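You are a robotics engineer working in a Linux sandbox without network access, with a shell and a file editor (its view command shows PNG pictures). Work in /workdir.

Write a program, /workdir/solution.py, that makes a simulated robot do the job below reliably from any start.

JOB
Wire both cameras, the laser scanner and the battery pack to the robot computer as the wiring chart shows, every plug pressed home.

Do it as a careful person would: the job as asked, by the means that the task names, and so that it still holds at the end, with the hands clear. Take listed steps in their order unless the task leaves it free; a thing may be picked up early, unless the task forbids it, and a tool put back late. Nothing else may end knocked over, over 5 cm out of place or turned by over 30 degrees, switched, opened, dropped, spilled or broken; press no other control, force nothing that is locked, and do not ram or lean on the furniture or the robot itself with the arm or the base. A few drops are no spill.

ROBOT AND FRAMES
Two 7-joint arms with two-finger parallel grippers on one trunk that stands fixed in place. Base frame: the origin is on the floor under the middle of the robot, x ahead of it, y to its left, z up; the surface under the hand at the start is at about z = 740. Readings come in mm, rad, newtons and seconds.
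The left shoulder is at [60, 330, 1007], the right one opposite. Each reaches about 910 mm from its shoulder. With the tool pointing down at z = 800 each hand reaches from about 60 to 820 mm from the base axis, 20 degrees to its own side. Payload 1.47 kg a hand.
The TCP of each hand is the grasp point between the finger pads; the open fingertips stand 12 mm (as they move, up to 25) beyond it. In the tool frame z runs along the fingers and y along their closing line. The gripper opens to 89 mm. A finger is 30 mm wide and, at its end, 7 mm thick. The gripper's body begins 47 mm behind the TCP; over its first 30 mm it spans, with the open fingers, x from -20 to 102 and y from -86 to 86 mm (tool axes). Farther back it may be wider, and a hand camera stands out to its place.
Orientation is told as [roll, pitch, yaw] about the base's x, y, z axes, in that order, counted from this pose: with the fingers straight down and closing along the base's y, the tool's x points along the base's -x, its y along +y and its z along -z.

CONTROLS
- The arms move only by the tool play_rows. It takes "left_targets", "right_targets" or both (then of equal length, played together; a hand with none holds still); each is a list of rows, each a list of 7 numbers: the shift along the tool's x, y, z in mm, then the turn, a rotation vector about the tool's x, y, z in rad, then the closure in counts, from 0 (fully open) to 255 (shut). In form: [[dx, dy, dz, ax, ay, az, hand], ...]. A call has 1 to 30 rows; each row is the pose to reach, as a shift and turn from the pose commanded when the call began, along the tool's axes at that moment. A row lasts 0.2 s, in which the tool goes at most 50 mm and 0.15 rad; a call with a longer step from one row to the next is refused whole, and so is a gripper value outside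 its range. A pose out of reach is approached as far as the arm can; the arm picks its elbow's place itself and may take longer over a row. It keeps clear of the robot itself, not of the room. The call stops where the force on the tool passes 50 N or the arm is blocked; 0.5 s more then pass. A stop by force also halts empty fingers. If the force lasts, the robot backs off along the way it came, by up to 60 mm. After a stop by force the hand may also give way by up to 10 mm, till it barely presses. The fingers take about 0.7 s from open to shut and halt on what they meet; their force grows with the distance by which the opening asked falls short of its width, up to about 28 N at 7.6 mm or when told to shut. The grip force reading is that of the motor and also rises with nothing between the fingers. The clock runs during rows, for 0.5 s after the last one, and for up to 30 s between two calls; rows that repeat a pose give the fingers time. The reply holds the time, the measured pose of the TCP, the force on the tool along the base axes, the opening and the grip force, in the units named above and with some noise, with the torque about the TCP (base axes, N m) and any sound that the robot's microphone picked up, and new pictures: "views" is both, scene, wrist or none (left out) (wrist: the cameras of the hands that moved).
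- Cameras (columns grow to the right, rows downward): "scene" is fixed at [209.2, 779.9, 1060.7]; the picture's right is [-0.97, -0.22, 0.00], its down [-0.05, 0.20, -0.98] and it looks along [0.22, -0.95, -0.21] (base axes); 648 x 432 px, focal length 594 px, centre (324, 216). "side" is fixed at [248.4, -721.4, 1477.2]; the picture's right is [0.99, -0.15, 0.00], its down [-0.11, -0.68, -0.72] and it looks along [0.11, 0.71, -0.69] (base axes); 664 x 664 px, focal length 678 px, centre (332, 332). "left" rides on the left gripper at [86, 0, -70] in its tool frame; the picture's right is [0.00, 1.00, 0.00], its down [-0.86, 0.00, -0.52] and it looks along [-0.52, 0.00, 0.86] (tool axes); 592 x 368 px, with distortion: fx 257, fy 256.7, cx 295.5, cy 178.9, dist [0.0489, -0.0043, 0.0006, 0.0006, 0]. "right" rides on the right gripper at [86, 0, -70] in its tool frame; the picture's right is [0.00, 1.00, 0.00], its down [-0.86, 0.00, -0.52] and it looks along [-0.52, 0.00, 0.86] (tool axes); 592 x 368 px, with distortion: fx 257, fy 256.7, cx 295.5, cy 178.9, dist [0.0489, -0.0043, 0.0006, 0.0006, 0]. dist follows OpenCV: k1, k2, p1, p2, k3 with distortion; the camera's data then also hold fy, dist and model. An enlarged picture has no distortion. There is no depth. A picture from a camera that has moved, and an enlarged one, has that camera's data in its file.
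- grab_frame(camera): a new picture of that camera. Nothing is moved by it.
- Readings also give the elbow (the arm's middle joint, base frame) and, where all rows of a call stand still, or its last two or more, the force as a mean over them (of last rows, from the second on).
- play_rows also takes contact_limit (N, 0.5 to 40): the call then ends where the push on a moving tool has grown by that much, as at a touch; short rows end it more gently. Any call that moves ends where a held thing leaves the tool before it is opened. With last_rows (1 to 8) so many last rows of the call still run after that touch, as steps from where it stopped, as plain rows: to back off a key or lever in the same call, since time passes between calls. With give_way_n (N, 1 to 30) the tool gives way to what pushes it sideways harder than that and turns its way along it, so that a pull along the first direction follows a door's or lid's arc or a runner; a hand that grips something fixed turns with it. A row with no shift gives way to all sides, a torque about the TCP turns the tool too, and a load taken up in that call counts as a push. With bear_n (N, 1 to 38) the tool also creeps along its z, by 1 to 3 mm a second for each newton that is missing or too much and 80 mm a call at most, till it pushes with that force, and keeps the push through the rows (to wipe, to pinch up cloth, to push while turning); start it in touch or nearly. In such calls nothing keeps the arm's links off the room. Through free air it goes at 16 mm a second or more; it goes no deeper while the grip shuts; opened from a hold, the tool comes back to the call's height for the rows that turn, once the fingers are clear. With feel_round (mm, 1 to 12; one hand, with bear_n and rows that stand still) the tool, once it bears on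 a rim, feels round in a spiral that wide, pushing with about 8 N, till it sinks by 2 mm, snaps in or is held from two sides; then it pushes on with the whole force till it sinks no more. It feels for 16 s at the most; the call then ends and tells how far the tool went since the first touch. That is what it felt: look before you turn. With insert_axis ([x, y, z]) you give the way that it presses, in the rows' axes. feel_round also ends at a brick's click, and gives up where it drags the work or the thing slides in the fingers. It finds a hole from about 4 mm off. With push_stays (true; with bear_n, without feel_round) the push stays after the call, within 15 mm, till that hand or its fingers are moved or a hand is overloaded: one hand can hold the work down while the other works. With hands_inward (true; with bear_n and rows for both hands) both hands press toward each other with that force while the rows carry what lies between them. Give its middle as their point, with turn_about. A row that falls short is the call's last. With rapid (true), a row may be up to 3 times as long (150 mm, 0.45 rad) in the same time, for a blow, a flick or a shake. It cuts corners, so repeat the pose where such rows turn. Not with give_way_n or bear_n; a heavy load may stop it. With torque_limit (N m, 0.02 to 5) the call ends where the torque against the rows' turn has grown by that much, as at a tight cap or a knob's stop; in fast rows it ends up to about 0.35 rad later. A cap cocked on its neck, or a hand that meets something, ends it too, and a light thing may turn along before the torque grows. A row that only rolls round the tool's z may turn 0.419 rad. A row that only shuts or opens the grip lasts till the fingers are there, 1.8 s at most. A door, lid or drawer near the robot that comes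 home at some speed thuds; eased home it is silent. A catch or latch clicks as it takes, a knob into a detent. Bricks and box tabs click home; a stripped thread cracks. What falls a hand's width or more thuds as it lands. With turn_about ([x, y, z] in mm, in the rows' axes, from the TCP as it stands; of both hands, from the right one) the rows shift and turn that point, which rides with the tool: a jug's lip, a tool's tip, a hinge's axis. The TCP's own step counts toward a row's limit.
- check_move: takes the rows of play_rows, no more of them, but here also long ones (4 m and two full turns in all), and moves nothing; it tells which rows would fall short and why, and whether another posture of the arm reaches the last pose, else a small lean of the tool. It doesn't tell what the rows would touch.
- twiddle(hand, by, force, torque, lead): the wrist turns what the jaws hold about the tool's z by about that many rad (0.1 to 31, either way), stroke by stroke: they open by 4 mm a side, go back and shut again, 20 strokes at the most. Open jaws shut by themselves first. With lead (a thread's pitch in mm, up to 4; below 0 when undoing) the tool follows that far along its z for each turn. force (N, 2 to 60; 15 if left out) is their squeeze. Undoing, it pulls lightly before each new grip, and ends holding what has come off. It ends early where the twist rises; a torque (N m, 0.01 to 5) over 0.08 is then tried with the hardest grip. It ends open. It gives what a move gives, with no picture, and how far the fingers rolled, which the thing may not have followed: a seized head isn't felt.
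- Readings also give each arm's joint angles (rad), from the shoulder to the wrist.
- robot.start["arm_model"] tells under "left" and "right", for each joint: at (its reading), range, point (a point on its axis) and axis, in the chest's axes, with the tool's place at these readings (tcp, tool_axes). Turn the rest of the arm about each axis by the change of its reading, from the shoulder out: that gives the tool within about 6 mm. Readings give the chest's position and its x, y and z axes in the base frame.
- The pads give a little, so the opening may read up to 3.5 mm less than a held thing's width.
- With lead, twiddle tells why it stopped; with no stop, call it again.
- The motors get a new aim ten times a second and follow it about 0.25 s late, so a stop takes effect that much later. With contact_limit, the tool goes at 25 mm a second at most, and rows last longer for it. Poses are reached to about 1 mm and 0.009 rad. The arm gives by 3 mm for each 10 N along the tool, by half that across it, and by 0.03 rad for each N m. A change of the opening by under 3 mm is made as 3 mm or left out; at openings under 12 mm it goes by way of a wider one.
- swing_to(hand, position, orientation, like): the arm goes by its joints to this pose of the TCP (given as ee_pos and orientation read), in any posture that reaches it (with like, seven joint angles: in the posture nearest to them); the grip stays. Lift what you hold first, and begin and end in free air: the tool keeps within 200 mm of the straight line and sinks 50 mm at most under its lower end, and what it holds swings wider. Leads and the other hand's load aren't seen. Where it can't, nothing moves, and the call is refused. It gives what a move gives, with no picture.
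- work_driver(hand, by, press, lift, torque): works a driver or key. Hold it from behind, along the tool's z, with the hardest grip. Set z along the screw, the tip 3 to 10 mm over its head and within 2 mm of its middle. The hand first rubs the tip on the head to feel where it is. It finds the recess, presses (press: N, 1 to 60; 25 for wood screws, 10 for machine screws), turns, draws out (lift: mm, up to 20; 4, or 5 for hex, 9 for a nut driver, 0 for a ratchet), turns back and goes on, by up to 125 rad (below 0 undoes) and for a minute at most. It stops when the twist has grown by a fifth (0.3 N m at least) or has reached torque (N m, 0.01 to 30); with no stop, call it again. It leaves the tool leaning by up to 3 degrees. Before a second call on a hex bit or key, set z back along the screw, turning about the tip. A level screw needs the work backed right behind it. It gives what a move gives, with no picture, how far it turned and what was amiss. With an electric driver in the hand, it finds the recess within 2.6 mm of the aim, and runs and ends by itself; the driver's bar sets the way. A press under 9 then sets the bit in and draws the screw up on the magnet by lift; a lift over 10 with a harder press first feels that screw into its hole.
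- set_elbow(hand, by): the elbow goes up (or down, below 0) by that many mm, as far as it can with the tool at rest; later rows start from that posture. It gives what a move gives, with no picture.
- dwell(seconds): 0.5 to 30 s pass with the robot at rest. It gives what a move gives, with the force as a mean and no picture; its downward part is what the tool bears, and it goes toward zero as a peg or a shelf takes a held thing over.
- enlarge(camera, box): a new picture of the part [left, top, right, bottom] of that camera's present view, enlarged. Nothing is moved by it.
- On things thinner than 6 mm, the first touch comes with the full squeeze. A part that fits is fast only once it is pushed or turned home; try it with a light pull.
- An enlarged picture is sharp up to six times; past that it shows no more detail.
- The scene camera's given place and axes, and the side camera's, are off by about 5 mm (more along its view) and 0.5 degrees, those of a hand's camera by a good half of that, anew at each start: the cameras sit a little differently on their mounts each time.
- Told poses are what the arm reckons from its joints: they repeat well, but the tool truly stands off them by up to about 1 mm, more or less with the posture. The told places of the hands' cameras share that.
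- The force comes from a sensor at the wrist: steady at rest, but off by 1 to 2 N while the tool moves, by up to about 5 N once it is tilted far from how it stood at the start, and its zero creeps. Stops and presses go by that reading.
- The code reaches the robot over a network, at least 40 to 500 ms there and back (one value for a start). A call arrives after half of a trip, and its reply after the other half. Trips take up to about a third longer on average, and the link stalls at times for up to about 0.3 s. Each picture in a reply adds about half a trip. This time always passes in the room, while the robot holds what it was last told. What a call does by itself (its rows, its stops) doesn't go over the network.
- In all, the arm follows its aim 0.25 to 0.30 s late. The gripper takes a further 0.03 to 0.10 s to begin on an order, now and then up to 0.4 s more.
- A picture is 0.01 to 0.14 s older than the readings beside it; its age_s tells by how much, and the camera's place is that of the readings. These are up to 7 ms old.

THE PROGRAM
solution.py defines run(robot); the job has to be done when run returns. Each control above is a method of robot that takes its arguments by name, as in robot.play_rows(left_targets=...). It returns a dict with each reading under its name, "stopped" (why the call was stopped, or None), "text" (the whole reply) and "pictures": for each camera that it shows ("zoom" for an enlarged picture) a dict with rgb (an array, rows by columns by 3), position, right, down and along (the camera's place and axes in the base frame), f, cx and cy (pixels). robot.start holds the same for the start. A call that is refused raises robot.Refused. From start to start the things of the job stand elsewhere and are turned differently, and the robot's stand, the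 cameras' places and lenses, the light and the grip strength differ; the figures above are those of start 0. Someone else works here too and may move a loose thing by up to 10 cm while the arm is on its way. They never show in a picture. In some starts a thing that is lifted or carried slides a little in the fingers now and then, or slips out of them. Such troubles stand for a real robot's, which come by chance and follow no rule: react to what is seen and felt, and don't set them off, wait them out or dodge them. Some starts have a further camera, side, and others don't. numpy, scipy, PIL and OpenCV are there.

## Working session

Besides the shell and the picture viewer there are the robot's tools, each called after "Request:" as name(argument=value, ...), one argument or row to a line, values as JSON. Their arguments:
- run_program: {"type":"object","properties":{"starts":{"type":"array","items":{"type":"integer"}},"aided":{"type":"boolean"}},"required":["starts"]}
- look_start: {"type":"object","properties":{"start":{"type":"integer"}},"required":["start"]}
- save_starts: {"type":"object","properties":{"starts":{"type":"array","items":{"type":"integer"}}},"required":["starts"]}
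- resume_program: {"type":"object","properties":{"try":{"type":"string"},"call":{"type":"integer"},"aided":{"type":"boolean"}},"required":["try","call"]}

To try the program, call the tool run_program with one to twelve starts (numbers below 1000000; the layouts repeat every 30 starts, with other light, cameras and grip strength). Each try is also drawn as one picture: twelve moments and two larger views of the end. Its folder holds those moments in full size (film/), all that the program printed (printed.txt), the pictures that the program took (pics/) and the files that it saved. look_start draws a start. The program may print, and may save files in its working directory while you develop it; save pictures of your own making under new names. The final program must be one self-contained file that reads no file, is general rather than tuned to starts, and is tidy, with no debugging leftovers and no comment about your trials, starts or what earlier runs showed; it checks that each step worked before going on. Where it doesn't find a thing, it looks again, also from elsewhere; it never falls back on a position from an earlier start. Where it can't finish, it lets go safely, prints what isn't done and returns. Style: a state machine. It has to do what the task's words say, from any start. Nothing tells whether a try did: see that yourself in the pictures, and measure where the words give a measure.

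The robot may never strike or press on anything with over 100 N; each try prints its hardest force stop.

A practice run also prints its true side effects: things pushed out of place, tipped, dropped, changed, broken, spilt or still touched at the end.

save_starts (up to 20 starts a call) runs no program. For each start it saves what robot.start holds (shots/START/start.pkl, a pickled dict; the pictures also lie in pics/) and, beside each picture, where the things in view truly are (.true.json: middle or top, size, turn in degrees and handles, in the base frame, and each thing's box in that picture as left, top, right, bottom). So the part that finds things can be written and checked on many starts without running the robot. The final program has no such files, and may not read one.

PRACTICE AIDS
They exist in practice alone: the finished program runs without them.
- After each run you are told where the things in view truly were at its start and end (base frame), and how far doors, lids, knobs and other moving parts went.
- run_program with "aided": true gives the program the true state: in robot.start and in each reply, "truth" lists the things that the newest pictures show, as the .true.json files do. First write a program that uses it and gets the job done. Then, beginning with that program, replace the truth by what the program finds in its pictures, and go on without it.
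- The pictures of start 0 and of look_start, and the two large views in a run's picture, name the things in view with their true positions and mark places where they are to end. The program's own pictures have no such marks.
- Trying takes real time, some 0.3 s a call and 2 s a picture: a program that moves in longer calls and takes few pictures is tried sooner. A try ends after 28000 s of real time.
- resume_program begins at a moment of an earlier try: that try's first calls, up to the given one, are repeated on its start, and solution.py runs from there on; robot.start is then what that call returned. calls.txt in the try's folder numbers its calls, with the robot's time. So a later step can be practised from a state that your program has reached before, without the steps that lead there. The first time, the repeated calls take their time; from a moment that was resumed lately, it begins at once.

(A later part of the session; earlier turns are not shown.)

```bash
cd /workdir && cat src/g_plan.py
```

```text
# ---------------------------------------------------------------- planning

# What stands on the bench, from the rig's origin: x from, to, y from, to, top.
BLOCKS = (
    (-42, 85, -250, 250, 746), (-36, 51, -76, 76, 788), (28, 52, -63, 63, 802),
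    (-40, 58, 103, 153, 778), (16, 56, 108, 148, 806), (-40, 58, -152, -104, 782),
    (-16, 37, 184, 226, 788), (-33, -16, 193, 217, 779), (-16, 37, -226, -184, 788), (-33, -16, -217, -193, 779),
    (-260, 150, -420, -316, 804), (-260, 150, -700, -420, 860),
)


class Ground:
    """A map of how high things stand on the bench."""

    def __init__(self, origin, filled=()):
        self.corner = origin[:2] + [-450, -700]
        self.heights = np.full((800, 1300), BENCH, np.float32)
        seats = [SOCKETS[name][0] for name in filled]
        self.build(self.heights, BLOCKS)
        self.build(self.heights, [(x - 3, x + 3, y - 5, y + 5, z + 28) for x, y, z in seats])
        self.build(self.heights, [(x - 2, x + 2, y - 1, y + 1, z + 50) for x, y, z in seats])
        chart = BENCH + np.minimum(1.4 * (np.arange(800) - 450 - 85), 275)
        self.heights = np.maximum(self.heights, np.float32(chart[:, None]))
        self.with_arches = self.heights.copy()
        self.build(self.with_arches, [(x - 12, x + 66, y - 20, y + 20, z + 120) for x, y, z in seats])

    @staticmethod
    def build(heights, blocks):
        for x0, x1, y0, y1, top in blocks:
            block = heights[x0 + 447:x1 + 454, max(y0 + 697, 0):y1 + 704]
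            block[:] = np.maximum(block, top)

    def cells(self, points):
        cells = np.clip(np.int32(points[..., :2] - self.corner + 0.5), 0, np.array(self.heights.shape) - 1)
        return cells[..., 0], cells[..., 1]

    def add_cords(self, view, leads):
        """Take in those of the leads that a view from above shows lying on the bench."""
        radius = THICK * abs(view.scale(view.on_level(view.size / 2, BENCH)))
        for lead in leads:
            girth = girth_map(view, lead)
            plugs = cv2.distanceTransform(np.uint8(girth < radius), cv2.DIST_L2, 5) < radius
            for part, height in ((girth > 1, 4.5), (plugs, 2 * lead.half[2])):
                cells = self.cells(view.on_level(np.argwhere(part)[:, ::-1], BENCH + 0.7 * height))
                self.heights[cells] = np.maximum(self.heights[cells], BENCH + height)

    def headroom(self, points, arches=False):
        return points[..., 2] - (self.with_arches if arches else self.heights)[self.cells(points)]

    def clearance(self, p, R, gap, arches=False):
        """The room under the hand at each pose."""
        skin, spare = hand_skin(round(gap))
        return (self.headroom(p[..., None, :] + skin @ np.swapaxes(R, -1, -2), arches) - spare).min(-1)


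@dataclass
class Grasp:
    tool: Pose
    back: np.ndarray  # the way from which the hand comes
    gap: float        # the opening with which it comes
    cost: float
    style: tuple = ()
    onward: list = ()  # the options for where it goes from here

    def path(self):
        """Places of the tool: high above, looking at the plug, at the plug, and lifted."""
        look = self.tool.p + 32 * self.back
        return np.array([[*look[:2], max(look[2] + 50, TRAVEL_LEVEL)], look, self.tool.p,
                         [*self.tool.p[:2], max(look[2], CARRY_LEVEL)]])

    def has_room(self, ground):
        high, look, low, lifted = self.path()
        way = np.vstack([np.linspace(high, look, 8), np.linspace(look, low, 6), np.linspace(low, lifted, 10)])
        return ground.clearance(way, self.tool.R, self.gap).min() > 0.2


TRAVEL_LEVEL, CARRY_LEVEL = 910.0, 850.0
WORST_TOLL = 25.0
PINCH_GAP = 24.0

# How the hand may stand to a plug: with its camera over the tip (1) or over the cord (-1),
# the angle in degrees between fingers and plug, and how much less that is liked.
STYLES = {(1, 35): 0.5, (1, 45): 0.0, (1, 55): 0.0, (1, 63): 1.0, (-1, 62): 1.0, (-1, 72): 0.0, (-1, 80): 0.7}


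def grasps(lead, plug, ground):
    """The ways to take a plug, the best first.

    The hand leans back over the cord and takes the plug's body with one corner of its
    fingers, so that they end behind the body's front and the plug can go home.
    """
    if lead.keyless and abs(plug.R[2, 0]) < 0.8:
        plug = Pose(plug.p, pointing(plug.R[:, 0]))
    found = []
    for quarter, style, cant in itertools.product(range(4), STYLES, np.radians([0, -10, 10, -20, 20, -32, 32, -45, 45])):
        frame = rolled(plug, quarter * np.pi / 2 + cant)
        if frame.R[2, 2] < -0.2:
            continue
        flip, lean = style[0], np.radians(style[1])
        R = frame.R @ turn((np.pi / 2 + lean) * EY) @ turn((flip + 1) * np.pi / 2 * EZ)
        half_height = lead.half[1 if quarter % 2 else 2]
        gap = span(lead, plug.R, R[:, 1]) + 8
        ahead = lead.half[0] - 3 - FINGER_WIDTH * np.sin(lean)
        depths = np.arange(-half_height - 3, half_height - 3, 0.75)
        places = frame.apply([[ahead, 0, depth] for depth in depths]) - R @ [-flip * FINGER_WIDTH / 2, 0, FINGER_END]
        free = ground.clearance(places, R, gap) > 0.8
        if not free.any():
            continue
        grasp = Grasp(Pose(places[free.argmax()], R), frame.R[:, 2], gap, 0, style)
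        if not grasp.has_room(ground):
            continue
        grasp.cost = STYLES[style] + short(grip_radius(lead, grasp.tool.inverse() * frame, half_height), 4.3, 1.0)
        grasp.cost += (cant / 0.6) ** 2 if lead.keyless else (cant / 0.25) ** 2 + 1.5 * (quarter % 2)
        found.append(grasp)
    return sorted(found, key=lambda grasp: grasp.cost)


def grip_radius(lead, held, half_height):
    """How far the pads' touch on a plug spreads from its middle; the farther, the less the plug can twist."""
    flat = np.array([lead.half[0] - 1, 0, half_height - lead.rounding])
    points = held.apply(space_grid(-flat, flat - 0.5, 1))
    touch = points[(np.abs(points[:, 0]) < FINGER_WIDTH / 2) & (points[:, 2] < FINGER_END - 2)]
    return np.linalg.norm(touch - touch.mean(0), axis=1).mean() if len(touch) else 0.0


@dataclass
class Entry:
    """One way to hold a plug over its socket."""
    heading: float
    tool: Pose  # with the plug home
    cost: float

    def away(self):
        return -unit(self.tool.R[:, 2] * [1, 1, 0])

    def path(self):
        """Places of the tool: on the way in, over the socket, with the plug home, and drawn away."""
        return self.tool.p + np.array([[45, 50], [0, 45], [0, 0], [50, 20], [60, 70]]) @ [self.away(), EZ]


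def entries(lead, held, socket, ground):
    """The ways to bring a plug, held so in the tool's frame, home into a socket."""
    found = []
    for heading in np.arange(0, 2 * np.pi, np.pi / (6 if lead.keyless else 1)):
        entry = Entry(heading, seated(lead, socket, heading) * held.inverse(), 0)
        path = entry.path() + 4 * EZ
        way = np.vstack([np.linspace(a, b, 5) for a, b in zip(path, path[1:])])
        room = ground.clearance(way, entry.tool.R, span(lead, held.R, EY) + 4).min()
        if room > 0 and entry.away()[0] < 0.6:
            entry.cost = short(room, 5, 3) + 2 * (1 + entry.away()[0]) ** 2
            found.append(entry)
    return sorted(found, key=lambda entry: entry.cost)[:5]


def fit_for(lead, plug, options, socket, ground):
    """Of the grasps, the best of each style with which the plug can go into a socket."""
    found = []
    for grasp in options:
        if sum(other.style == grasp.style for other in found) < 2 and grasp.cost < options[0].cost + 12:
            onward = entries(lead, grasp.tool.inverse() * plug, socket, ground)[:3]
            found += [replace(grasp, onward=onward)] if onward else []
    return found


@dataclass
class Rest:
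    """One way to lay down what is held."""
    tool: Pose
    cost: float = 0.0

    def path(self):
        return np.array([[*self.tool.p[:2], max(self.tool.p[2] + 30, CARRY_LEVEL)], self.tool.p])


def rests(tool, spot, anchor, reach, ground):
    """The ways to lay a spot of a lead, which the tool has taken, so far in front of an anchor."""
    found = []
    for bearing in np.radians([0, -15, 15, -30, 30]):
        swing = turn((np.pi + bearing - np.arctan2(spot.R[1, 0], spot.R[0, 0])) * EZ)
        place = np.array([*(anchor[:2] - reach * turn(bearing * EZ)[:2, 0]), BENCH + 10])
        rest = Pose(place + swing @ (tool.p - spot.p), swing @ tool.R)
        lift = max(3 - ground.clearance(rest.p, rest.R, PINCH_GAP), 0)
        cluttered = ground.headroom(space_grid(place - [22, 20, 0], place + [22, 20, 0], 2)) < 9
        if lift < 25:
            found.append(Rest(rest.shifted(lift * EZ), (bearing / 0.3) ** 2 + 3 * cluttered.any() + 9 * cluttered.mean()))
    return sorted(found, key=lambda rest: rest.cost)[:3]


def pinches(spot, anchor, reach, ground):
    """The ways to take a spot of a lead from above and lay it so far in front of an anchor."""
    found = []
    flat = pointing(unit(spot.R[:, 0] * [1, 1, 0] + 1e-3 * EX))
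    for flip, tilt, cant in itertools.product((0, np.pi), (0, -0.4, 0.4), (0, -0.35, 0.35)):
        R = flat @ turn([cant, 0, 0]) @ turn([0, tilt, 0]) @ TOOL_DOWN @ turn(flip * EZ)
        beyond = np.arange(8, 1, -0.75)
        places = spot.p + (beyond[:, None] - FINGER_END) * R[:, 2]
        free = ground.clearance(places, R, PINCH_GAP) > 0.3
        if free.any():
            cost = 6 * (tilt ** 2 + cant ** 2) + short(beyond[free.argmax()], 5, 1.5)
            grasp = Grasp(Pose(places[free.argmax()], R), -R[:, 2], PINCH_GAP, cost)
            if grasp.has_room(ground):
                found.append(replace(grasp, onward=rests(grasp.tool, spot, anchor, reach, ground)))
    return sorted((grasp for grasp in found if grasp.onward), key=lambda grasp: grasp.cost)[:6]


def natural_reach(lead):
    """How far from a plug that is home the lead's other plug lies when the cord is at ease."""
    return 0.7 * lead.length - 15


def trailing_cost(lead, others, name, rig):
    """How badly a lead's other plug will lie once the first is in the named socket.

    It lies best when the cord has drawn it a little way after it, clear of the rig and not far from its own socket.
    """
    if not others:
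        return 0.0
    socket, onward = rig.socket(name), rig.socket(lead.port if name == lead.device else lead.device)
    way = (others[0].p - socket) * [1, 1, 0]
    apart, natural = np.linalg.norm(way), natural_reach(lead)
    ends = socket + way * min(1, (natural + 15) / apart)
    cost = short(apart - natural, 20, 14) + short(natural - apart, -60, 110)
    cost += short(others[0].R[:, 0] @ unit(way), 0.7, 0.2) + short(rig.origin[0] - ends[0], 85, 16)
    return cost + short(-abs(ends[1] - onward[1]), -140, 70)


def travel(a, b):
    """A cost for the swing between each of the postures a and each of b."""
    change = np.abs(a[:, None] - b)
    return 0.25 * change.max(2) ** 2 + 0.2 * change.sum(2)


def distinct(costs, keys, most):
    """The numbers of the cheapest few whose keys differ from each other."""
    picked = []
    for k in np.argsort(costs)[:400]:
        if len(picked) < most and np.isfinite(costs[k]) and (np.abs(keys[picked] - keys[k]).max(1) > 0.35).all():
            picked.append(k)
    return picked


@dataclass
class Plan:
    cost: float
    option: object
    postures: np.ndarray


class Planner:
    """Picks postures for one arm while the other stands still."""

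    def __init__(self, hands, hand, ground):
        other = HANDS[1 - HANDS.index(hand)]
        centres, radii = hands.arms[other].balls(hands.joints(other)[None])
        self.arm, self.now, self.ground, self.others = hands.arms[hand], hands.joints(hand), ground, (centres[0], radii)
        self.hubs = hands.hubs[hand]

    def toll(self, stops, leash):
        """The cost of a swing.  With a plug in the hand, leash is a place and how far from it the tool may go."""
        between = np.vstack([np.linspace(a, b, 5)[1:] for a, b in zip(stops, stops[1:])])
        p, R, _, _ = self.arm.forward(between)
        cost = self.arm.strain(between, self.ground, self.others, nimble=False)
        cost += short(np.maximum(self.ground.clearance(p, R, 30, arches=True), -10), 25, 6)
        turning = angle_between(R[1:], R[:-1]).sum()
        if leash is None:
            return cost.max() + turning ** 2 / 20 + 0.2 * len(stops)
        cost += short(leash[1] - np.linalg.norm(p - leash[0], axis=1), 0, 12)
        return cost.max() + turning ** 2 / 5 + short(max(p[0, 2], p[-1, 2]) + 20 - p[:, 2].max(), 0, 25)

    def route(self, start, goal, leash=None):
        """The cost of the best swing between two postures, and the postures after the first."""
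        found = [(self.toll(stops, leash), stops[1:]) for stops in self.arm.swings(start, goal)]
        return min(found, key=lambda route: route[0])

    def detour(self, goal):
        """Like route, for the empty hand from here, by way of another posture if that is much better."""
        found = [self.route(self.now, goal)]
        for hub in self.hubs if found[0][0] > 10 else ():
            there, on = self.route(self.now, hub), self.route(hub, goal)
            found.append((max(there[0], on[0]) + 4, np.vstack([there[1], on[1]])))
        return min(found, key=lambda route: route[0])

    def postures(self, options):
        R, paths = np.array([o.tool.R for o in options]), np.array([o.path() for o in options])
        which, first, last, cost = self.arm.postures(R, paths, self.ground, self.others, self.now)
        return which, first, last, cost + np.array([o.cost for o in options])[which]

    def plans(self, options, leash=None):
        """Plans to reach one of the options from here, the best first."""
        if not options:
            return []
        which, first, _, cost = self.postures(options)
        cost = cost + travel(self.now[None], first)[0]
        found = []
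        for k in distinct(cost, first, 20):
            if len(found) < 3 or cost[k] + 1 < min(plan.cost for plan in found):
                toll, stops = self.route(self.now, first[k], leash) if leash else self.detour(first[k])
                if toll < WORST_TOLL:
                    found.append(Plan(cost[k] + toll, options[which[k]], stops))
        return sorted(found, key=lambda plan: plan.cost)

    def grasp_plans(self, options, leash):
        """Like plans, for grasps, of which only those count from which the hand can go onward."""
        if not options:
            return []
        onward = [(k, entry) for k, grasp in enumerate(options) for entry in grasp.onward]
        which, first, lifted, cost = self.postures(options)
        way, over, _, then = self.postures([entry for _, entry in onward])
        cost = (cost + 0.3 * travel(self.now[None], first)[0])[:, None] + then + travel(lifted, over)
        cost[which[:, None] != np.array([k for k, _ in onward])[way]] = np.inf
        found = []
        for i in distinct(cost.min(1), first, 12) if cost.size else ():
            j = cost[i].argmin()
            if len(found) < 2 or cost[i, j] + 2 < min(plan.cost for plan in found):
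                carry = self.route(lifted[i], over[j], leash)[0]
                toll, stops = self.detour(first[i]) if carry < WORST_TOLL else (np.inf, None)
                if toll < WORST_TOLL:
                    found.append(Plan(cost[i, j] + 0.4 * toll + carry, options[which[i]], stops))
        return sorted(found, key=lambda plan: plan.cost)


@dataclass
class Stand:
    """A pose to go to and stay at."""
    tool: Pose
    cost: float = 0.0

    def path(self):
        return self.tool.p[None]


def watch_stand(origin, hand, nearer=0.0):
    """From where a hand sees all the leads and is out of the other's way."""
    side = SIDE[hand]
    place = origin + [-230 + 0.4 * nearer, side * (340 - nearer), 1130]
    return Stand(looking(place, origin + [-50, side * 30, BENCH], EX))



def search_stands(origin, hand):
    """From where a hand sees between the rig's parts and behind them."""
    side = SIDE[hand]
    return [Stand(looking(origin + [x, side * y, 1070], origin + [-50, side * 40, BENCH], EX), (x / 50) ** 2)
            for x in (0, -40, -80, -120) for y in (170, 220)]
```

```bash
cd /workdir && cat dev/dbg.py dev/guard.py dev/mk.sh dev/build.sh dev/show.sh dev/seg.sh
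```

```text
# ---------------------------------------------------------------- DEV LOGGING
import builtins as _b, sys as _sys, os as _os
BUDGET=(170,500)
np.set_printoptions(precision=1,suppress=True,linewidth=220)
_log=open('log.txt','w')
def note(*a): _b.print(*a,file=_log,flush=True)
def print(*a): note('!!',*a); _b.print(*[str(x)[:70] for x in a])
def _P(P): return f"p{P.p} d{(P.R[:,0]*100).round().astype(int)} roll{np.degrees(np.arctan2(P.R[2,1],P.R[2,2])):.0f}"
def _H(P):
    d=P.R[:,0]; return f"p{P.p} lean{np.degrees(np.arctan2(d[0],d[2])):.1f} yaw{np.degrees(d[1]):.1f} roll{(np.degrees(np.arctan2(P.R[1,2],-P.R[1,1]))+90)%180-90:.1f}"
def _T(J,L,P):
    c=P.p+P.R[:,0]*(L.depth-10)/2; T=[np.array(t['centre'])-c for t in J.hands.readings.get('truth') or [] if t['name']==L.name+' plug']
    return 'true-est'+str(min(T,key=np.linalg.norm)) if T else ''
_n=[0]
def _draw(name,v,L,P):
    k=1.0; im=np.clip(255*(v.rgb[:,:,::-1]/255.)**.75,0,255).astype(np.uint8).copy()
    if P is not None and v.scale(P.p)>0:
        pts,_=outline(v,L,P)
        for q in v.project(pts): cv2.circle(im,tuple(np.round(q*8).astype(int)),7,(0,255,255),-1,cv2.LINE_AA,3)
        cv2.polylines(im,[np.round(hull(v,P.apply(L.tip))[1]*8).astype(np.int32)],True,(255,0,0),1,cv2.LINE_AA,3)
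    _n[0]+=1; cv2.imwrite(f'd{_n[0]:03d}_{name}.jpg',im); return f'd{_n[0]:03d}'
def _keep(name,**k):
    def pk(x):
        if isinstance(x,Pose): return ('pose',x.p,x.R)
        if isinstance(x,View): return ('view',cv2.imencode('.png',x.rgb)[1],x.camera.p,x.camera.R,x.f,x.centre,x.covers)
        if isinstance(x,Lead): return ('lead',x.name)
        if isinstance(x,list): return [pk(y) for y in x]
        return x
    _pickle.dump({a:pk(b) for a,b in k.items()},open(f'k{_n[0]:03d}_{name}.pkl','wb'))
_fits=[]
_fp=fit_plug
def fit_plug(views,lead,pose,*a,**k):
    r=_fp(views,lead,pose,*a,**k); _fits.append((views,r,pose)); return r
def _wrap(cls,name,after):
    if not hasattr(cls,name): return
    f=getattr(cls,name)
    @functools.wraps(f)
    def g(self,*a,**k):
        _fits.clear() if cls is Job else None; t=_time.process_time()
        try: r=f(self,*a,**k)
        except Hitch:
            if cls is Job and _fits and self.task:
                v,(P,sh),P0=_fits[-1]; note('  fail',_draw('fail_'+name,v[0],self.task.lead,P),[x[1][1].round(2).tolist() for x in _fits][:6],_T(self,self.task.lead,P0))
                _keep('fail_'+name,views=v,lead=self.task.lead,before=P0,tool=self.hands.pose(self.task.hand),gap=self.hands.gap(self.task.hand),truth=self.hands.readings.get('truth')); _fits.clear()
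            raise
        after(self,r,_time.process_time()-t,*a,**k); return r
    setattr(cls,name,g)
def _call(s,r,t,control,**k):
    s.ncall=getattr(s,'ncall',0)+1
    if control in('play_rows','swing_to'):
        h=k.get('hand') or ('left' if 'left_targets' in k else 'right'); x=r['text']
        extra=[l for l in x.split('\n') if not l.startswith(('left','right','clock','chest','stops so far','stopped')) and l.strip()]
        note(f"    #{s.ncall} {control[:5]} {h[0]} t{r['clock']:.0f} p{np.array(r[h+'_ee_pos'])} q{s.joints(h)} F{np.array(r[h+'_contact_force'])} M{np.array(r[h+'_moment'])*100} gap{r[h+'_finger_gap']}",(r['stopped'] or '')[:90],' | '.join(extra)[:200])
_wrap(Hands,'call',_call)
_fpl=find_plug
def find_plug(views,lead,near):
    P=_fpl(views,lead,near)
    if P is None: note('  noplug',lead.name,near,[_draw('none',v,lead,None) for v in views]); _keep('none',views=views,lead=lead,near=near)
    else: note('  plug',lead.name,_P(P.shifted(-_J[0].rig.origin)),_fp(views,lead,P,(1,))[1].round(2).tolist(),_T(_J[0],lead,P),[_draw('far',v,lead,P) for v in views][0]); _keep('far',views=views,lead=lead,near=near,pose=P)
    return P
def _pt(s,r,t,*a):
    p=r and r.plans[0]; lead=s.lead
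    note(f'#{s.hands.ncall} TASK',lead.name,'NONE' if r is None else f"{r.socket} {'STANDING ' if r.standing else ''}{r.hand} y{r.plug.p[1]-s.rig.origin[1]:.0f} plan{p.cost:.1f} grasp{p.option.cost:.1f} {p.option.style} {_H(p.option.tool.inverse()*r.plug)}",f'cpu{t:.1f}')
_wrap(Job,'plan_task',_pt); _wrap(Job,'plan_fetch',_pt)
def _ap(s,r,t):
    k=s.task; v,(P,sh),P0=_fits[-1]; note(' close',_P(k.plug.shifted(-s.rig.origin)),f'cost{k.grasp.cost:.1f}',k.grasp.style,_H(k.grasp.tool.inverse()*k.plug),sh.round(2).tolist(),_T(s,k.lead,k.plug),_draw('close',v[0],k.lead,k.plug))
    _keep('close',views=v,lead=k.lead,before=P0,pose=P,truth=s.hands.readings.get('truth'))
_wrap(Job,'approach',_ap)
def _mh(s,r,t):
    k=s.task; T=s.hands.pose(k.hand); P=T*k.held; v=_fits[0][0][0]; note(' held',_H(k.held),'gap',s.hands.gap(k.hand),_fp([v],k.lead,P,(1,))[1].round(2).tolist(),_T(s,k.lead,P),_draw('held',v,k.lead,P))
    _keep('held',views=[v],lead=k.lead,before=_fits[0][2],pose=P,tool=T,gap=s.hands.gap(k.hand),truth=s.hands.readings.get('truth'))
_wrap(Job,'measure_hold',_mh)
def _ss(s,r,t,*a): note(' sockets',len(r),'origin',s.rig.origin,*([n+str(p-s.rig.socket(n)) for n,p in r.items()] if len(a[1])==1 else [s.rig.mount_error(h).p for h in HANDS]))
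_wrap(Job,'sight_sockets',_ss)
_fs=find_standing
def find_standing(views,lead,socket):
    P=_fs(views,lead,socket); S=seated(lead,socket); Q=P or S
    note('  standing',lead.name,None if P is None else P.p-S.p,_fp(views,lead,Q,(1,))[1].round(2).tolist(),_T(_J[0],lead,S),[_draw('stand',v,lead,Q) for v in views][0]); return P
def _F(s): return s.hands.force(s.task.hand)
def _tip(s):
    k=s.task; a=k.entry.away(); return ((s.hands.pose(k.hand)*k.held).apply(k.lead.nose)-k.hole)@np.array([a,np.cross(EZ,a),EZ]).T
_steps=[]
def _pr(s,r,t): _steps.clear(); _steps.append(('at',_tip(s),_F(s)))
_wrap(Job,'probe',_pr)
def _sl(h,r,t,*a,**k):
    s=_J[0]
    if k.get('stride')==2 and s.task.held: _steps.append(('',_tip(s),_F(s)))
_wrap(Hands,'slide',_sl)
def _ps(s,r,t):
    k=s.task; a=k.entry.away(); M=np.array([a,np.cross(EZ,a),EZ]).T; f0=_steps[0][2] if _steps[0][0] else 0
    note(' press',k.pecks,r.__name__,'SNAP' if 'snap' in s.hands.sounds else '','at',_steps[0][1],' '.join('%.1f@%.0f'%(-p[2],(f-f0)[2]) for _,p,f in _steps[1:]),'end',_steps[-1][1][:2],((_steps[-1][2]-f0)@M)[:2]); _steps.clear()
_wrap(Job,'press',_ps)
def _cr(s,r,t): k=s.task; note(' entry head%.0f'%np.degrees(k.entry.heading),'away',k.entry.away()[:2],'cost%.1f'%k.entry.cost)
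_wrap(Job,'carry',_cr)
def _in(s,r,t): note('INSPECT home',sorted(s.home))
_wrap(Job,'inspect',_in)
for _nm in ('search','fetch','lay_down'): _wrap(Job,_nm,lambda s,r,t,n=_nm: note(f'#{s.hands.ncall} DONE',n))
def _rw(s,r,t,hand,*a,**k): note('    # off',s.pose(hand).p-s.aims[hand].p)
_wrap(Hands,'rows',_rw); _wrap(Hands,'enlarge',_rw)
BUDGET=(620,1900)
_J=[]
def main(robot):
    _J.append(Job(robot))
    try: _J[0].run()
    except Exception:
        import traceback; note(traceback.format_exc()); _b.print(traceback.format_exc()[-300:])


# ---------------------------------------------------------------- DEV GUARD
import time as _time, pickle as _pickle
class OutOfBudget(BaseException):
    pass
class Guard:
    def __init__(s, robot, calls=400, secs=900):
        s._r=robot; s._n=0; s._calls=calls; s._secs=secs; s._t=_time.time(); s.start=robot.start; s.Refused=robot.Refused; s.spent={}
    def __getattr__(s,name):
        f=getattr(s._r,name)
        def call(**kw):
            s._n+=1
            if s._n>s._calls or _time.time()-s._t>s._secs: raise OutOfBudget()
            t=_time.time()
            try: return f(**kw)
            finally:
                e=s.spent.setdefault(name,[0,0]); e[0]+=1; e[1]=round(e[1]+_time.time()-t,1)
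        return call
def run(robot):
    g=Guard(robot,*BUDGET)

    try: main(g)
    except OutOfBudget: print('OUT OF BUDGET')
    note('real',round(_time.time()-g._t),'cpu',round(_time.process_time()),g.spent)
#!/bin/bash
cd /workdir; ./dev/build.sh dev/lib.py; ./dev/build.sh solution.py dev/dbg.py "$@" dev/guard.py; python dev/undef.py dev/lib.py; python dev/undef.py solution.py
#!/bin/bash
# usage: build.sh out extra...
cd /workdir; out=$1; shift; cat src/[a-y]_*.py "$@" > $out
#!/bin/bash
# show.sh run starts...
r=$1; shift
for s in "$@"; do echo "=== $s"; grep -v '^    #' /workdir/runs/${r}_start$s/log.txt | grep -v '^ held\|^ close\|^ sockets\|^/workdir\|^ entry' | sed 's/ cpu.*//; s/ p\[[^]]*\] lean.*//; s/  */ /g; s/\[ /[/g; s/ \]/]/g' | sed '/^ plug/s/ true-est\[[^]]*\]//; /^ standing/s/ true-est\[[^]]*\]//; s/ back_out / MISS /; s/ release SNAP/ SNAP/' | cut -c1-160; done
seg () 
{ 
    awk -v a=$2 -v b=$3 '/^    #[0-9]/{n=substr($1,2)+0} n>=a&&n<=b' runs/$1/log.txt | grep -v '# off' | sed 's/  */ /g; s/\[ /[/g; s/ \]/]/g' | cut -c1-${4:-200}
}
```

```bash
cd /workdir && cp -r src dev/src_013 && ls runs | tail -8 && dev/show.sh 013 2 7 | head -120
```

```text
012_start0
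012_start1
012_start4
012_start7
013_start2
013_start3
013_start4
013_start7
=== 2
 plug red p[-128.6 41.7 745.8] d[-21 98 1] roll-2 [0.88, 0.96] d001
 plug red p[-68.3 -243.5 744.4] d[20 -98 0] roll2 [0.95, 0.91] d003
#34 TASK red 12 V right y42 plan6.3 grasp0.7 (-1, 80)
 press 1 SNAP at [-0.1 -0.5 2.8] 1.7@5 2.5@8 3.9@10 4.4@12 8.8@8 end [0.9 0.2] [-1.8 -4.5]
 plug red p[-62.8 -226.1 753.8] d[-66 -49 -56] roll-0 [0.95, 0.97] d008
#74 TASK red BATT right y-226 plan6.7 grasp0.1 (-1, 72)
 press 1 SNAP at [-0.3 -0.4 2.9] 2.1@3 3.6@7 5.0@10 5.7@13 10.1@8 end [0.5 -0.] [-1.9 -2.2]
 plug green p[-127.8 -152.9 745.7] d[13 -99 0] roll1 [0.91, 0.99] d013
 plug green p[-171.5 175.7 746.7] d[-13 99 -1] roll-2 [0.89, 0.63] d015
#113 TASK green NET left y-153 plan5.6 grasp1.9 (1, 45)
 press 1 SNAP at [-0.6 -0.1 2.3] 3.1@2 4.1@4 7.3@3 7.7@7 8.4@10 8.9@12 9.5@14 13.7@10 end [-0.2 -0.1] [-3.2 2.4]
 plug green p[-146.6 156.5 749.3] d[-90 44 -2] roll89 [0.83, 0.97] d020
#152 TASK green LASER left y157 plan9.0 grasp2.5 (-1, 62)
 fail d023 [[0.0]] true-est[-0.5 -0.4 -0.1]
!! take: the green plug is not seen in the hand
#167 DONE lay_down
 plug green p[-139.2 168.4 747.2] d[-92 39 -7] roll-1 [0.83, 0.91] d024
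#177 TASK green LASER right y168 plan3.6 grasp0.0 (-1, 72)
 press 1 SNAP at [-0.2 0.1 2.4] 2.1@2 3.6@6 6.3@4 6.7@7 7.4@11 8.1@13 8.5@15 12.7@11 end [0.2 0.2] [-2.5 -3.]
 plug orange p[-207.4 75.1 744.6] d[-23 97 0] roll1 [0.87, 0.96] d029
 plug orange p[-121.5 -286.5 743.4] d[22 -97 3] roll-1 [0.8, 0.96] d031
#221 TASK orange CAM B right y-286 plan10.1 grasp0.7 (-1, 80)
 press 1 SNAP at [-0.2 -0. 2.8] 1.9@4 2.6@8 3.8@9 4.7@11 5.1@13 9.3@9 end [0.1 0.4] [-2.4 -2.]
 plug orange p[-214.9 94.3 744.8] d[-37 93 2] roll1 [0.77, 0.92] d036
#267 TASK orange LEFT right y94 plan8.3 grasp0.7 (-1, 80)
 press 1 MISS at [-0.5 -0.1 2.7] -0.0@5 0.7@6 0.8@9 end [-0.5 -0.2] [3. 2.8]
 press 2 MISS at [-1.3 -0. 2.8] -0.2@6 0.6@6 1.0@9 end [-1.8 0.] [1.7 0.5]
!! press: the orange plug is not in the hand
 standing red [-0. 0.1 -0.3] [0.75, 0.88] d041
 standing red [-0.3 0.4 -1.1] [0.92, 0.65] d043
 standing green [0.3 -0.6 -0.3] [0.65, 0.99] d045
 standing green [0.2 -0.7 -0.3] [0.55, 0.98] d047
INSPECT home ['12 V', 'BATT', 'LASER', 'NET']
 plug orange p[-89.5 -187.8 744.] d[88 47 -3] roll0 [0.92, 0.94] d049
#318 TASK orange LEFT right y-188 plan21.2 grasp3.7 (-1, 80)
!! carry: swing_to was refused: it found no way there; nothing moved
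#338 DONE lay_down
 plug orange p[-91. -187.7 745.5] d[92 40 -1] roll-13 [0.98, 0.95] d053
#349 TASK orange CAM B right y-188 plan17.6 grasp4.2 (-1, 80)
!! carry: swing_to was refused: it found no way there; nothing moved
#370 DONE lay_down
 plug orange p[-93.5 -188.7 744.6] d[97 22 -6] roll-0 [0.98, 0.95] d057
 noplug orange [182.7 -240.8 746.5] ['d059', 'd060']
 noplug orange [182.7 -196.8 746.5] ['d061', 'd062']
#382 TASK orange CAM B left y-189 plan16.6 grasp3.5 (1, 35)
 press 1 SNAP at [-0.6 0.3 2.8] 1.9@3 2.9@7 4.3@9 5.2@12 5.8@14 9.7@11 end [-0.8 0.] [-3.4 0.4]
 plug orange p[-229.2 -3.5 757.7] d[-78 -22 -58] roll93 [0.84, 0.97] d066
#432 TASK orange LEFT left y-4 plan16.0 grasp1.5 (-1, 72)
 fail d069 [[0.0]] true-est[-0.6 0.4 -0.]
!! take: the orange plug is not seen in the hand
#454 DONE lay_down
 plug purple p[-215.8 231.2 745.3] d[18 98 3] roll-3 [0.91, 0.74] d070
 plug purple p[-251.6 -177. 744.6] d[-9 -100 1] roll-2 [0.92, 0.92] d072
#467 TASK purple CAM A right y231 plan9.1 grasp3.5 (1, 35)
 press 1 SNAP at [0.7 -0.2 2.] 2.1@3 2.6@5 3.2@9 3.7@10 4.9@11 5.3@14 5.8@15 9.6@13 end [-0.3 0.2] [-2.5 -1.9]
 plug purple p[-239.9 -139.8 744.5] d[-98 -18 0] roll-1 [0.98, 0.99] d077
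#506 TASK purple RIGHT left y-140 plan7.3 grasp0.7 (-1, 80)
 press 1 MISS at [-0.4 0.2 2.8] 1.6@3 2.5@5 3.0@9 end [-0.3 0.3] [2.3 -1.8]
 press 2 MISS at [-1.1 0.5 2.7] 1.4@4 2.4@5 2.8@8 end [-0.2 0.5] [2.5 -1.5]
 press 3 SNAP at [0.7 -0.1 2.5] 1.6@3 2.7@6 3.2@9 4.5@10 5.0@12 5.5@15 9.8@11 end [-0.1 0.1] [-1.6 3.5]
 plug orange p[-179.1 -104.5 743.6] d[-72 69 0] roll-0 [0.9, 0.97] d082
#561 TASK orange LEFT right y-105 plan13.5 grasp5.7 (1, 55)
 press 1 MISS at [0.3 -0.2 2.6] 1.2@4 1.2@6 1.3@10 end [-0.2 -0.5] [3.4 3.]
 press 2 MISS at [-1.1 0.1 2.8] 1.7@3 2.2@5 2.7@8 end [-1.5 -0.2] [3.2 2.7]
 press 3 MISS at [0.8 -0.4 2.3] 1.7@3 2.4@6 2.7@8 end [0.1 -0.1] [2.8 2.5]
 press 4 MISS at [-0.4 -1.3 2.3] 0.6@4 0.6@7 0.6@10 end [-0.4 -1.6] [1.9 0.8]
 press 5 SNAP at [-0.2 1.2 3.] 1.7@3 2.7@6 3.5@8 4.3@9 4.8@10 5.1@13 5.8@15 9.5@12 end [-0.1 0.7] [-2.4 -1.9]
!! OUT OF BUDGET
real 1071
=== 7
 plug red p[-100.3 226. 745.5] d[-5 100 -6] roll-2 [0.96, 0.36] d001
 plug red p[-78.8 -63.6 746.3] d[-29 -1 96] roll18 [0.92, 0.41] d003
#33 TASK red BATT left y226 plan8.3 grasp0.7 (-1, 80)
 press 1 SNAP at [-0. -0.2 2.7] -1.5@8 1.0@6 1.2@7 2.6@8 3.0@11 3.8@14 8.1@11 end [1.1 -0.] [-1.7 0.7]
 plug red p[-90.4 -178.7 743.6] d[-33 -94 4] roll5 [0.51, 0.85] d008
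#74 TASK red 12 V right y-179 plan9.9 grasp3.9 (-1, 80)
!! carry: the right arm finds no way
!! lay_down: the right arm finds no way
 plug red p[-141. -104.8 746.2] d[-98 -18 0] roll-20 [0.96, 0.7] d012
#97 TASK red 12 V left y-105 plan4.6 grasp0.7 (-1, 80)
 press 1 MISS at [-0.2 -0. 2.6] -0.7@6 0.9@8 2.1@8 2.5@9 end [0.7 -0.] [-0.4 0.9]
 press 2 MISS at [-1.3 -0.1 2.3] -0.9@7 -0.9@10 end [-1. -0.1] [3.6 -1.7]
 press 3 MISS at [1. 0.1 3.2] 0.8@5 1.2@7 2.3@8 2.7@10 end [0.5 0.] [1.4 -0.5]
 press 4 SNAP at [0.1 -1.1 3.2] 0.3@5 0.9@7 2.2@8 3.0@10 3.3@13 4.0@15 8.0@11 end [0.4 -0.] [-3. 1.9]
 plug green p[-143.2 93.5 748.4] d[-14 99 0] roll-1 [0.42, 0.92] d017
 plug green p[-96.7 -232.3 745.2] d[15 -99 -1] roll-0 [0.28, 0.97] d019
#154 TASK green LASER right y94 plan4.5 grasp0.6 (1, 45)
 press 1 MISS at [-0. -0. 2.5] 2.4@3 2.4@5 2.5@8 end [-0.3 -0.3] [2.8 1.2]
 press 2 MISS at [-0.8 0.3 2.1] 2.2@3 2.4@7 2.4@8 end [-1. -0.3] [2.7 1.5]
 press 3 SNAP at [1.4 -0.2 2.3] 1.2@3 3.3@5 6.6@4 6.7@6 7.3@8 7.8@11 8.1@11 8.6@14 8.6@16 12.6@13 end [0.5 0.2] [-2.8 -2.5]
 standing green None [0.02, 0.0] d024
 plug green p[-74.9 -115.4 753.5] d[-42 -87 -27] roll52 [0.76, 0.92] d026
#205 TASK green NET right y-115 plan7.6 grasp4.6 (1, 55)
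 press 1 SNAP at [0.3 0.1 2.3] 2.3@3 3.3@5 6.6@5 6.7@6 7.1@10 7.5@12 7.5@14 7.7@17 7.7@19 8.1@21 8.8@24 12.9@21 end [-1.3 0.4] [-3.2 -2.1]
 plug orange p[-168.6 -268.8 745.3] d[7 -100 1] roll1 [0.27, 0.94] d031
 plug orange p[-198.2 101.4 745.3] d[-8 100 0] roll-0 [0.97, 0.28] d033
#250 TASK orange CAM B right y-269 plan8.2 grasp0.7 (-1, 80)
 press 1 MISS at [-0.2 0.4 2.1] 1.3@4 1.7@5 2.0@9 end [0.3 -0.4] [3. 1.]
 press 2 MISS at [-1. -0.4 2.] 0.2@6 0.3@9 end [0.1 -1.2] [4.1 1.7]
 press 3 MISS at [1.5 -0.2 2.2] 1.2@3 1.7@6 1.9@9 end [0. -0.4] [3.3 1.6]
 press 4 MISS at [0.2 -1.1 2.6] -0.3@5 -0.1@9 end [0.1 -1.5] [3.2 1.8]
 press 5 SNAP at [0. 1.1 2.8] 1.2@4 1.7@7 1.9@8 3.6@9 3.6@11 4.3@13 8.6@10 end [0.2 0.1] [-2.4 -1.6]
 plug orange p[-194.6 88.6 744.1] d[-93 -36 0] roll-178 [0.96, 0.85] d038
#308 TASK orange LEFT left y89 plan10.9 grasp2.7 (-1, 72)
 press 1 MISS at [-0. 0.1 2.9] 1.1@6 1.5@8 end [0.4 0.4] [3.1 -0.3]
 press 2 MISS at [-1. -0.1 2.5] 0.8@7 1.2@9 end [0.5 0.4] [3.5 -0.6]
 press 3 SNAP at [1.8 -0.1 2.5] 0.8@5 1.5@8 2.4@9 3.3@13 3.4@13 7.8@9 end [0.7 0.1] [-3.8 0.7]
 plug purple p[-230.1 165.7 743.9] d[5 100 -1] roll-2 [0.9, 0.42] d043
 plug purple p[-249.3 -245.6 744.2] d[-5 -100 0] roll-2 [0.28, 0.92] d045
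#356 TASK purple CAM A right y166 plan4.3 grasp0.7 (-1, 80)
 press 1 MISS at [0.3 0.1 2.3] 0.7@4 0.9@7 1.3@8 2.6@9 2.9@11 end [0.6 -0.1] [-0.5 -0.1]
 press 2 MISS at [-1.8 -0.3 2.6] -1.0@6 -1.0@9 end [-1.7 -0.2] [3.6 1.5]
 press 3 MISS at [1.3 -0.3 2.6] 0.4@4 1.4@6 1.6@10 end [0.1 -0.3] [3.3 2.]
 press 4 MISS at [-0.1 -1.2 3.] -0.9@5 -0.9@9 end [-0.9 -2.] [3.8 1.9]
 press 5 MISS at [-0. 0.5 2.6] 0.8@4 1.2@6 1.5@8 end [0. -0.2] [2. 0.3]
 press 6 SNAP at [-0.7 0.1 2.3] 0.3@5 0.9@7 1.5@9 2.5@10 3.3@12 3.6@14 7.8@10 end [0.6 0.2] [-3.7 -2.5]
 plug purple p[-172. -198.3 743.5] d[-82 -57 0] roll0 [0.63, 0.97] d051
#423 TASK purple RIGHT right y-198 plan7.9 grasp0.7 (-1, 80)
 press 1 MISS at [-0.3 0.2 1.9] 1.8@4 2.3@7 2.5@9 end [0.1 -0.4] [1.4 -0.2]
```

```bash
cd /workdir && dev/show.sh 013 3 4 | head -150
```

```text
=== 3
 plug green p[-108.5 205. 744.7] d[2 100 1] roll0 [0.99, 0.94] d001
 plug green p[-95.1 -126.6 744.9] d[11 -99 -1] roll-0 [0.96, 0.94] d003
#38 TASK green NET left y-127 plan5.2 grasp1.9 (1, 45)
 press 1 release at [-0.4 -0.2 2.5] 2.7@1 3.9@4 5.1@6 7.8@5 8.2@8 8.8@11 9.1@14 9.2@16 9.5@19 10.8@22 13.2@21 15.3@22 15.6@26 end [0. 0.7] [1.3 -1.8]
!! release: the green plug did not snap home in NET
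 plug red p[-98.5 89.9 745.] d[2 100 -5] roll-2 [0.97, 0.67] d009
 plug red p[-97.2 -202.2 745.] d[9 -100 -2] roll2 [0.93, 0.96] d011
#87 TASK red 12 V right y90 plan5.1 grasp0.7 (-1, 80)
 press 1 SNAP at [0.1 -0.2 2.5] 2.2@4 3.6@7 4.9@9 5.9@13 9.7@8 end [0.5 -0.] [-0.8 -1.6]
 plug red p[-66.6 -204.7 751.] d[-83 -35 -44] roll-8 [0.97, 0.97] d016
#121 TASK red BATT right y-205 plan5.5 grasp0.0 (-1, 72)
 press 1 SNAP at [0.3 0.4 2.3] 2.0@4 2.8@7 4.1@9 5.2@13 8.9@8 end [0.8 -0.5] [-2.7 -3.1]
 standing green None [0.03, 0.0] d021
 plug green p[-90.5 198.4 751.4] d[-65 71 -27] roll160 [0.92, 0.81] d023
#160 TASK green LASER right y198 plan2.7 grasp0.0 (-1, 72)
 press 1 SNAP at [0.1 0.1 2.9] 2.8@2 4.1@4 7.3@4 7.5@6 8.2@9 8.9@11 9.6@14 13.4@11 end [0.5 0.3] [-1.7 -2.9]
 standing green [0.5 2. 4.5] [0.95, 0.91] d028
#200 TASK green NONE
 standing green [0.9 2.1 3.8] [0.95, 0.91] d030
#215 TASK green NONE
#215 TASK green None left y-9 plan5.0 grasp0.0 ()
#215 DONE search
#223 DONE fetch
!! lay_down: the left arm finds no way
 standing red [0.4 -0.1 0.6] [0.87, 0.77] d032
 standing green [-1. 1. 0.3] [0.98, 0.61] d034
INSPECT home ['12 V', 'LASER']
#237 TASK red NONE
 noplug red [535. -242.9 777.9] ['d036', 'd037']
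#250 TASK red NONE
#250 TASK red None right y-163 plan4.7 grasp1.7 ()
#250 DONE search
#257 DONE fetch
#261 DONE lay_down
 plug red p[-95.6 -99.2 751.7] d[-76 50 -42] roll-40 [0.92, 0.95] d038
#269 TASK red BATT left y-99 plan4.1 grasp0.1 (-1, 72)
 fail d042 [[0.0]] true-est[-0.8 -0.2 0.5]
!! align: the red plug is not seen in the hand
#294 DONE lay_down
 plug red p[-95.7 -99.7 752.3] d[-69 52 -51] roll-23 [0.98, 0.93] d043
#304 TASK red BATT left y-100 plan5.9 grasp3.1 (-1, 72)
 press 1 MISS at [-0.4 -0. 2.5] 0.2@6 2.0@5 2.4@8 end [0.6 -0.3] [2.3 -0.8]
 press 2 MISS at [-1. 0. 2.7] 0.0@6 2.2@6 2.4@9 end [-0. 0.] [2.1 0.]
 press 3 SNAP at [1.2 -0.1 2.5] 1.3@3 2.3@7 3.4@8 3.9@10 4.3@11 4.8@13 9.2@10 end [0.5 -0.1] [-3.8 2.]
 standing green [-1. -0. 5.3] [0.85, 0.81] d048
#354 TASK green NONE
 standing green [-1.2 0.6 6.1] [0.95, 0.85] d050
#368 TASK green NONE
#368 TASK green None left y-11 plan10.0 grasp0.7 ()
#368 DONE search
!! fetch: the fingers did not shut on the green lead
 plug purple p[-207.2 -191.3 744.2] d[-35 -94 -2] roll-2 [0.96, 0.95] d052
 plug purple p[-181.6 214.5 743.8] d[1 100 1] roll-1 [0.92, 0.95] d054
#388 TASK purple CAM A left y215 plan7.1 grasp0.7 (-1, 80)
 press 1 SNAP at [-0.4 -0. 2.1] 0.7@5 1.4@9 2.8@9 3.5@11 4.1@14 8.1@11 end [0.3 -0.3] [-2.1 2.2]
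 plug purple p[-212. -159.6 743.9] d[-88 -48 -1] roll4 [0.93, 0.97] d059
#429 TASK purple RIGHT left y-160 plan15.3 grasp7.0 (-1, 80)
 press 1 SNAP at [0.5 0.2 2.6] 2.2@3 2.8@4 3.1@8 3.6@8 4.8@9 5.5@12 5.8@13 10.2@11 end [-0. -0.1] [-2.4 2.6]
 plug orange p[-200.2 96.2 743.8] d[15 99 2] roll0 [0.96, 0.94] d064
 plug orange p[-173.1 -271.3 743.5] d[1 -100 1] roll1 [0.92, 0.86] d066
#472 TASK orange LEFT right y96 plan6.3 grasp0.7 (-1, 80)
 press 1 MISS at [0.1 -0.3 2.2] 1.1@4 1.6@6 2.0@9 end [0.1 -0.4] [2.2 0.6]
 press 2 MISS at [-1. -0.4 2.9] 1.1@5 1.6@6 2.0@8 end [0.1 -0.5] [1.3 -0.]
 press 3 MISS at [1.3 -0.4 2.8] 0.9@3 2.0@7 2.1@10 end [0.2 -0.7] [3.4 2.3]
 press 4 SNAP at [0.4 -1. 2.4] 0.0@6 0.1@8 2.0@8 3.0@9 3.8@12 4.4@14 8.4@13 end [0.4 -0.1] [-0. -1.4]
 plug orange p[-71.3 -52.1 747.7] d[-29 -91 -30] roll3 [0.97, 0.99] d071
#535 TASK orange CAM B left y-52 plan2.3 grasp0.0 (-1, 72)
 press 1 MISS at [-0.4 -0.2 3.2] -0.3@5 0.9@8 1.0@13 end [-1.9 2.8] [4.3 -2.8]
 press 2 MISS at [-1.7 0.1 2.9] -0.0@4 1.1@8 1.2@14 end [-2.7 4.] [4.2 -3.2]
 press 3 MISS at [1.2 0.6 2.7] -1.6@8 -1.4@12 end [-0.6 1.4] [3. -2.]
 press 4 MISS at [-0.3 -1. 3.] -1.5@8 -1.3@12 end [-2.1 -0.3] [1.7 -2.]
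 press 5 MISS at [-0.4 1.6 2.6] -0.9@7 1.1@8 1.2@12 end [-2.6 4.3] [2.4 -1.7]
 press 6 MISS at [-0.2 0.4 2.5] -0.9@6 1.1@7 1.0@13 end [-2.6 3.7] [3.4 -2.1]
 press 7 MISS at [-2.9 0.7 3.1] 1.0@4 1.0@10 end [-3.5 2.9] [3.3 -1.1]
 press 8 MISS at [2.1 0.5 2.8] -1.1@7 -0.9@9 end [-0.7 3.1] [-0.1 1.3]
 press 9 MISS at [-1.3 -1.1 2.5] 0.6@3 1.0@8 end [-2.9 2.6] [2.3 0.7]
 press 10 MISS at [1.1 1.4 2.7] -1.1@8 -0.8@12 end [-0. 2.3] [2.9 -1.6]
 press 11 MISS at [-1.9 1.5 2.5] -1.4@9 -0.7@11 -0.4@14 end [-1.5 0.9] [2.4 -2.2]
 press 12 MISS at [0.9 -0.5 2.3] -0.9@7 1.3@7 1.3@13 end [-2.1 3.6] [1.7 -0.7]
 press 13 MISS at [-3.5 0.9 2.7] 1.0@4 1.0@10 end [-4.6 2.1] [3.2 -1.5]
 press 14 MISS at [2.5 0.9 3.1] -0.7@7 -0.3@11 end [0.4 0.2] [0.8 -2.2]
!! OUT OF BUDGET
real 1291
=== 4
 plug red p[-74.9 -94.5 746.] d[1 -100 -1] roll3 [0.92, 0.98] d001
 plug red p[-77.2 196.6 746.6] d[0 100 -1] roll-3 [0.97, 0.64] d003
#35 TASK red 12 V right y-95 plan7.1 grasp0.7 (-1, 80)
 press 1 SNAP at [0.4 0.2 2.5] -0.0@5 2.1@5 2.7@8 3.7@8 4.5@11 5.0@14 9.2@9 end [1. -0.1] [-3.4 -2.5]
 plug red p[-65.6 144.4 750.6] d[-42 81 -41] roll1 [0.97, 0.85] d008
#76 TASK red BATT right y144 plan6.8 grasp3.6 (-1, 72)
 press 1 SNAP at [0.4 -0.2 2.7] 2.0@3 3.3@6 3.8@8 4.7@9 5.5@12 6.2@14 10.4@12 end [0. -0.2] [-1.6 -2.2]
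 plug green p[-91.4 -160.8 745.8] d[13 -99 1] roll-0 [0.86, 0.97] d013
 plug green p[-134.7 167.4 746.4] d[-13 99 1] roll-0 [0.96, 0.91] d015
#115 TASK green NET left y-161 plan5.3 grasp1.9 (1, 35)
 press 1 SNAP at [0.2 -0.5 2.7] 2.3@2 3.6@5 7.1@5 7.4@9 8.1@11 8.7@12 9.0@15 12.8@11 end [-0.4 -0.3] [-4.4 1.9]
 plug green p[-115.6 173.8 748.5] d[-82 54 -18] roll-1 [0.79, 0.95] d020
#152 TASK green LASER left y174 plan5.9 grasp0.5 (-1, 72)
 press 1 SNAP at [0.8 -0.6 2.9] 2.4@3 3.7@6 6.4@4 6.8@8 7.8@12 8.5@13 12.8@7 end [0. -0.4] [-3.9 1.4]
 plug orange p[-188.3 -177. 745.3] d[3 -100 0] roll1 [0.81, 0.95] d025
 plug orange p[-199.2 193.7 745.5] d[-3 100 1] roll-1 [0.96, 0.88] d027
#195 TASK orange CAM B left y-177 plan3.8 grasp0.7 (-1, 80)
 press 1 MISS at [-0. 0.6 2.2] 1.2@5 1.9@7 2.2@9 end [0.5 0.4] [1.2 0.1]
 press 2 MISS at [-1. 0. 2.6] 0.9@6 1.6@8 2.1@9 end [0.2 0.5] [1.1 0.3]
 press 3 SNAP at [0.6 0.3 2.8] 1.1@4 1.7@8 3.2@9 3.6@11 3.9@12 8.5@10 end [-0. -0.1] [-2.3 1.]
 plug orange p[-72.9 304.7 753.1] d[-60 69 40] roll39 [0.71, 0.0] d032
#242 TASK orange NONE
 noplug orange [567. 365. 745.8] ['d034', 'd035']
#252 TASK orange NONE
#252 TASK orange None left y305 plan2.9 grasp0.0 ()
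#252 DONE search
!! fetch: the fingers did not shut on the orange lead
 plug orange p[-72.8 304.3 753.1] d[-60 69 40] roll38 [0.71, 0.0] d036
#266 TASK orange NONE
 noplug orange [567. 363. 745.8] ['d038', 'd039']
#275 TASK orange NONE
#275 TASK orange None left y304 plan2.9 grasp0.0 ()
#275 DONE search
!! fetch: the fingers did not shut on the orange lead
 plug purple p[-236.7 -260.3 745.3] d[2 -100 -1] roll0 [0.79, 0.92] d040
 plug purple p[-246.5 150.2 745.8] d[-3 100 0] roll2 [0.91, 0.67] d042
#291 TASK purple CAM A right y150 plan4.9 grasp0.7 (-1, 80)
 press 1 SNAP at [0.2 -0. 2.5] 1.4@4 1.8@6 2.2@7 3.6@8 4.1@11 4.5@12 4.9@14 8.7@12 end [0.3 0.2] [-2. -1.8]
 plug purple p[-162.6 -205.2 745.5] d[-80 -61 0] roll0 [0.94, 0.97] d047
#331 TASK purple RIGHT right y-205 plan6.4 grasp0.7 (-1, 80)
 press 1 SNAP at [0. -0.5 2.5] 1.6@4 2.3@7 2.8@11 4.3@10 4.6@12 9.1@9 end [-0. 0.2] [-2.7 -1.8]
 noplug orange [653.1 135. 788.8] ['d052', 'd053']
 plug orange p[-72.2 304.9 752.2] d[-61 72 35] roll32 [0.62, 0.0] d054
#374 TASK orange NONE
 noplug orange [569.1 365. 745.8] ['d056', 'd057']
#383 TASK orange NONE
#383 TASK orange None left y305 plan2.9 grasp0.0 ()
#383 DONE search
!! fetch: the fingers did not shut on the orange lead
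 plug orange p[-72.4 304.7 752.2] d[-60 72 35] roll32 [0.61, 0.0] d058
#397 TASK orange NONE
 noplug orange [569.1 365. 745.8] ['d060', 'd061']
#406 TASK orange NONE
#406 TASK orange None left y305 plan2.9 grasp0.0 ()
#406 DONE search
!! fetch: the fingers did not shut on the orange lead
 plug orange p[-72. 304.8 752.2] d[-61 72 35] roll32 [0.62, 0.0] d062
#420 TASK orange NONE
 noplug orange [569.1 365. 745.8] ['d064', 'd065']
#429 TASK orange NONE
#429 TASK orange None left y305 plan2.9 grasp0.0 ()
#429 DONE search
!! fetch: the fingers did not shut on the orange lead
 noplug orange [653.1 135. 792.8] ['d066', 'd067']
 plug orange p[-72.1 304.9 752.2] d[-61 71 35] roll32 [0.6, 0.0] d068
```

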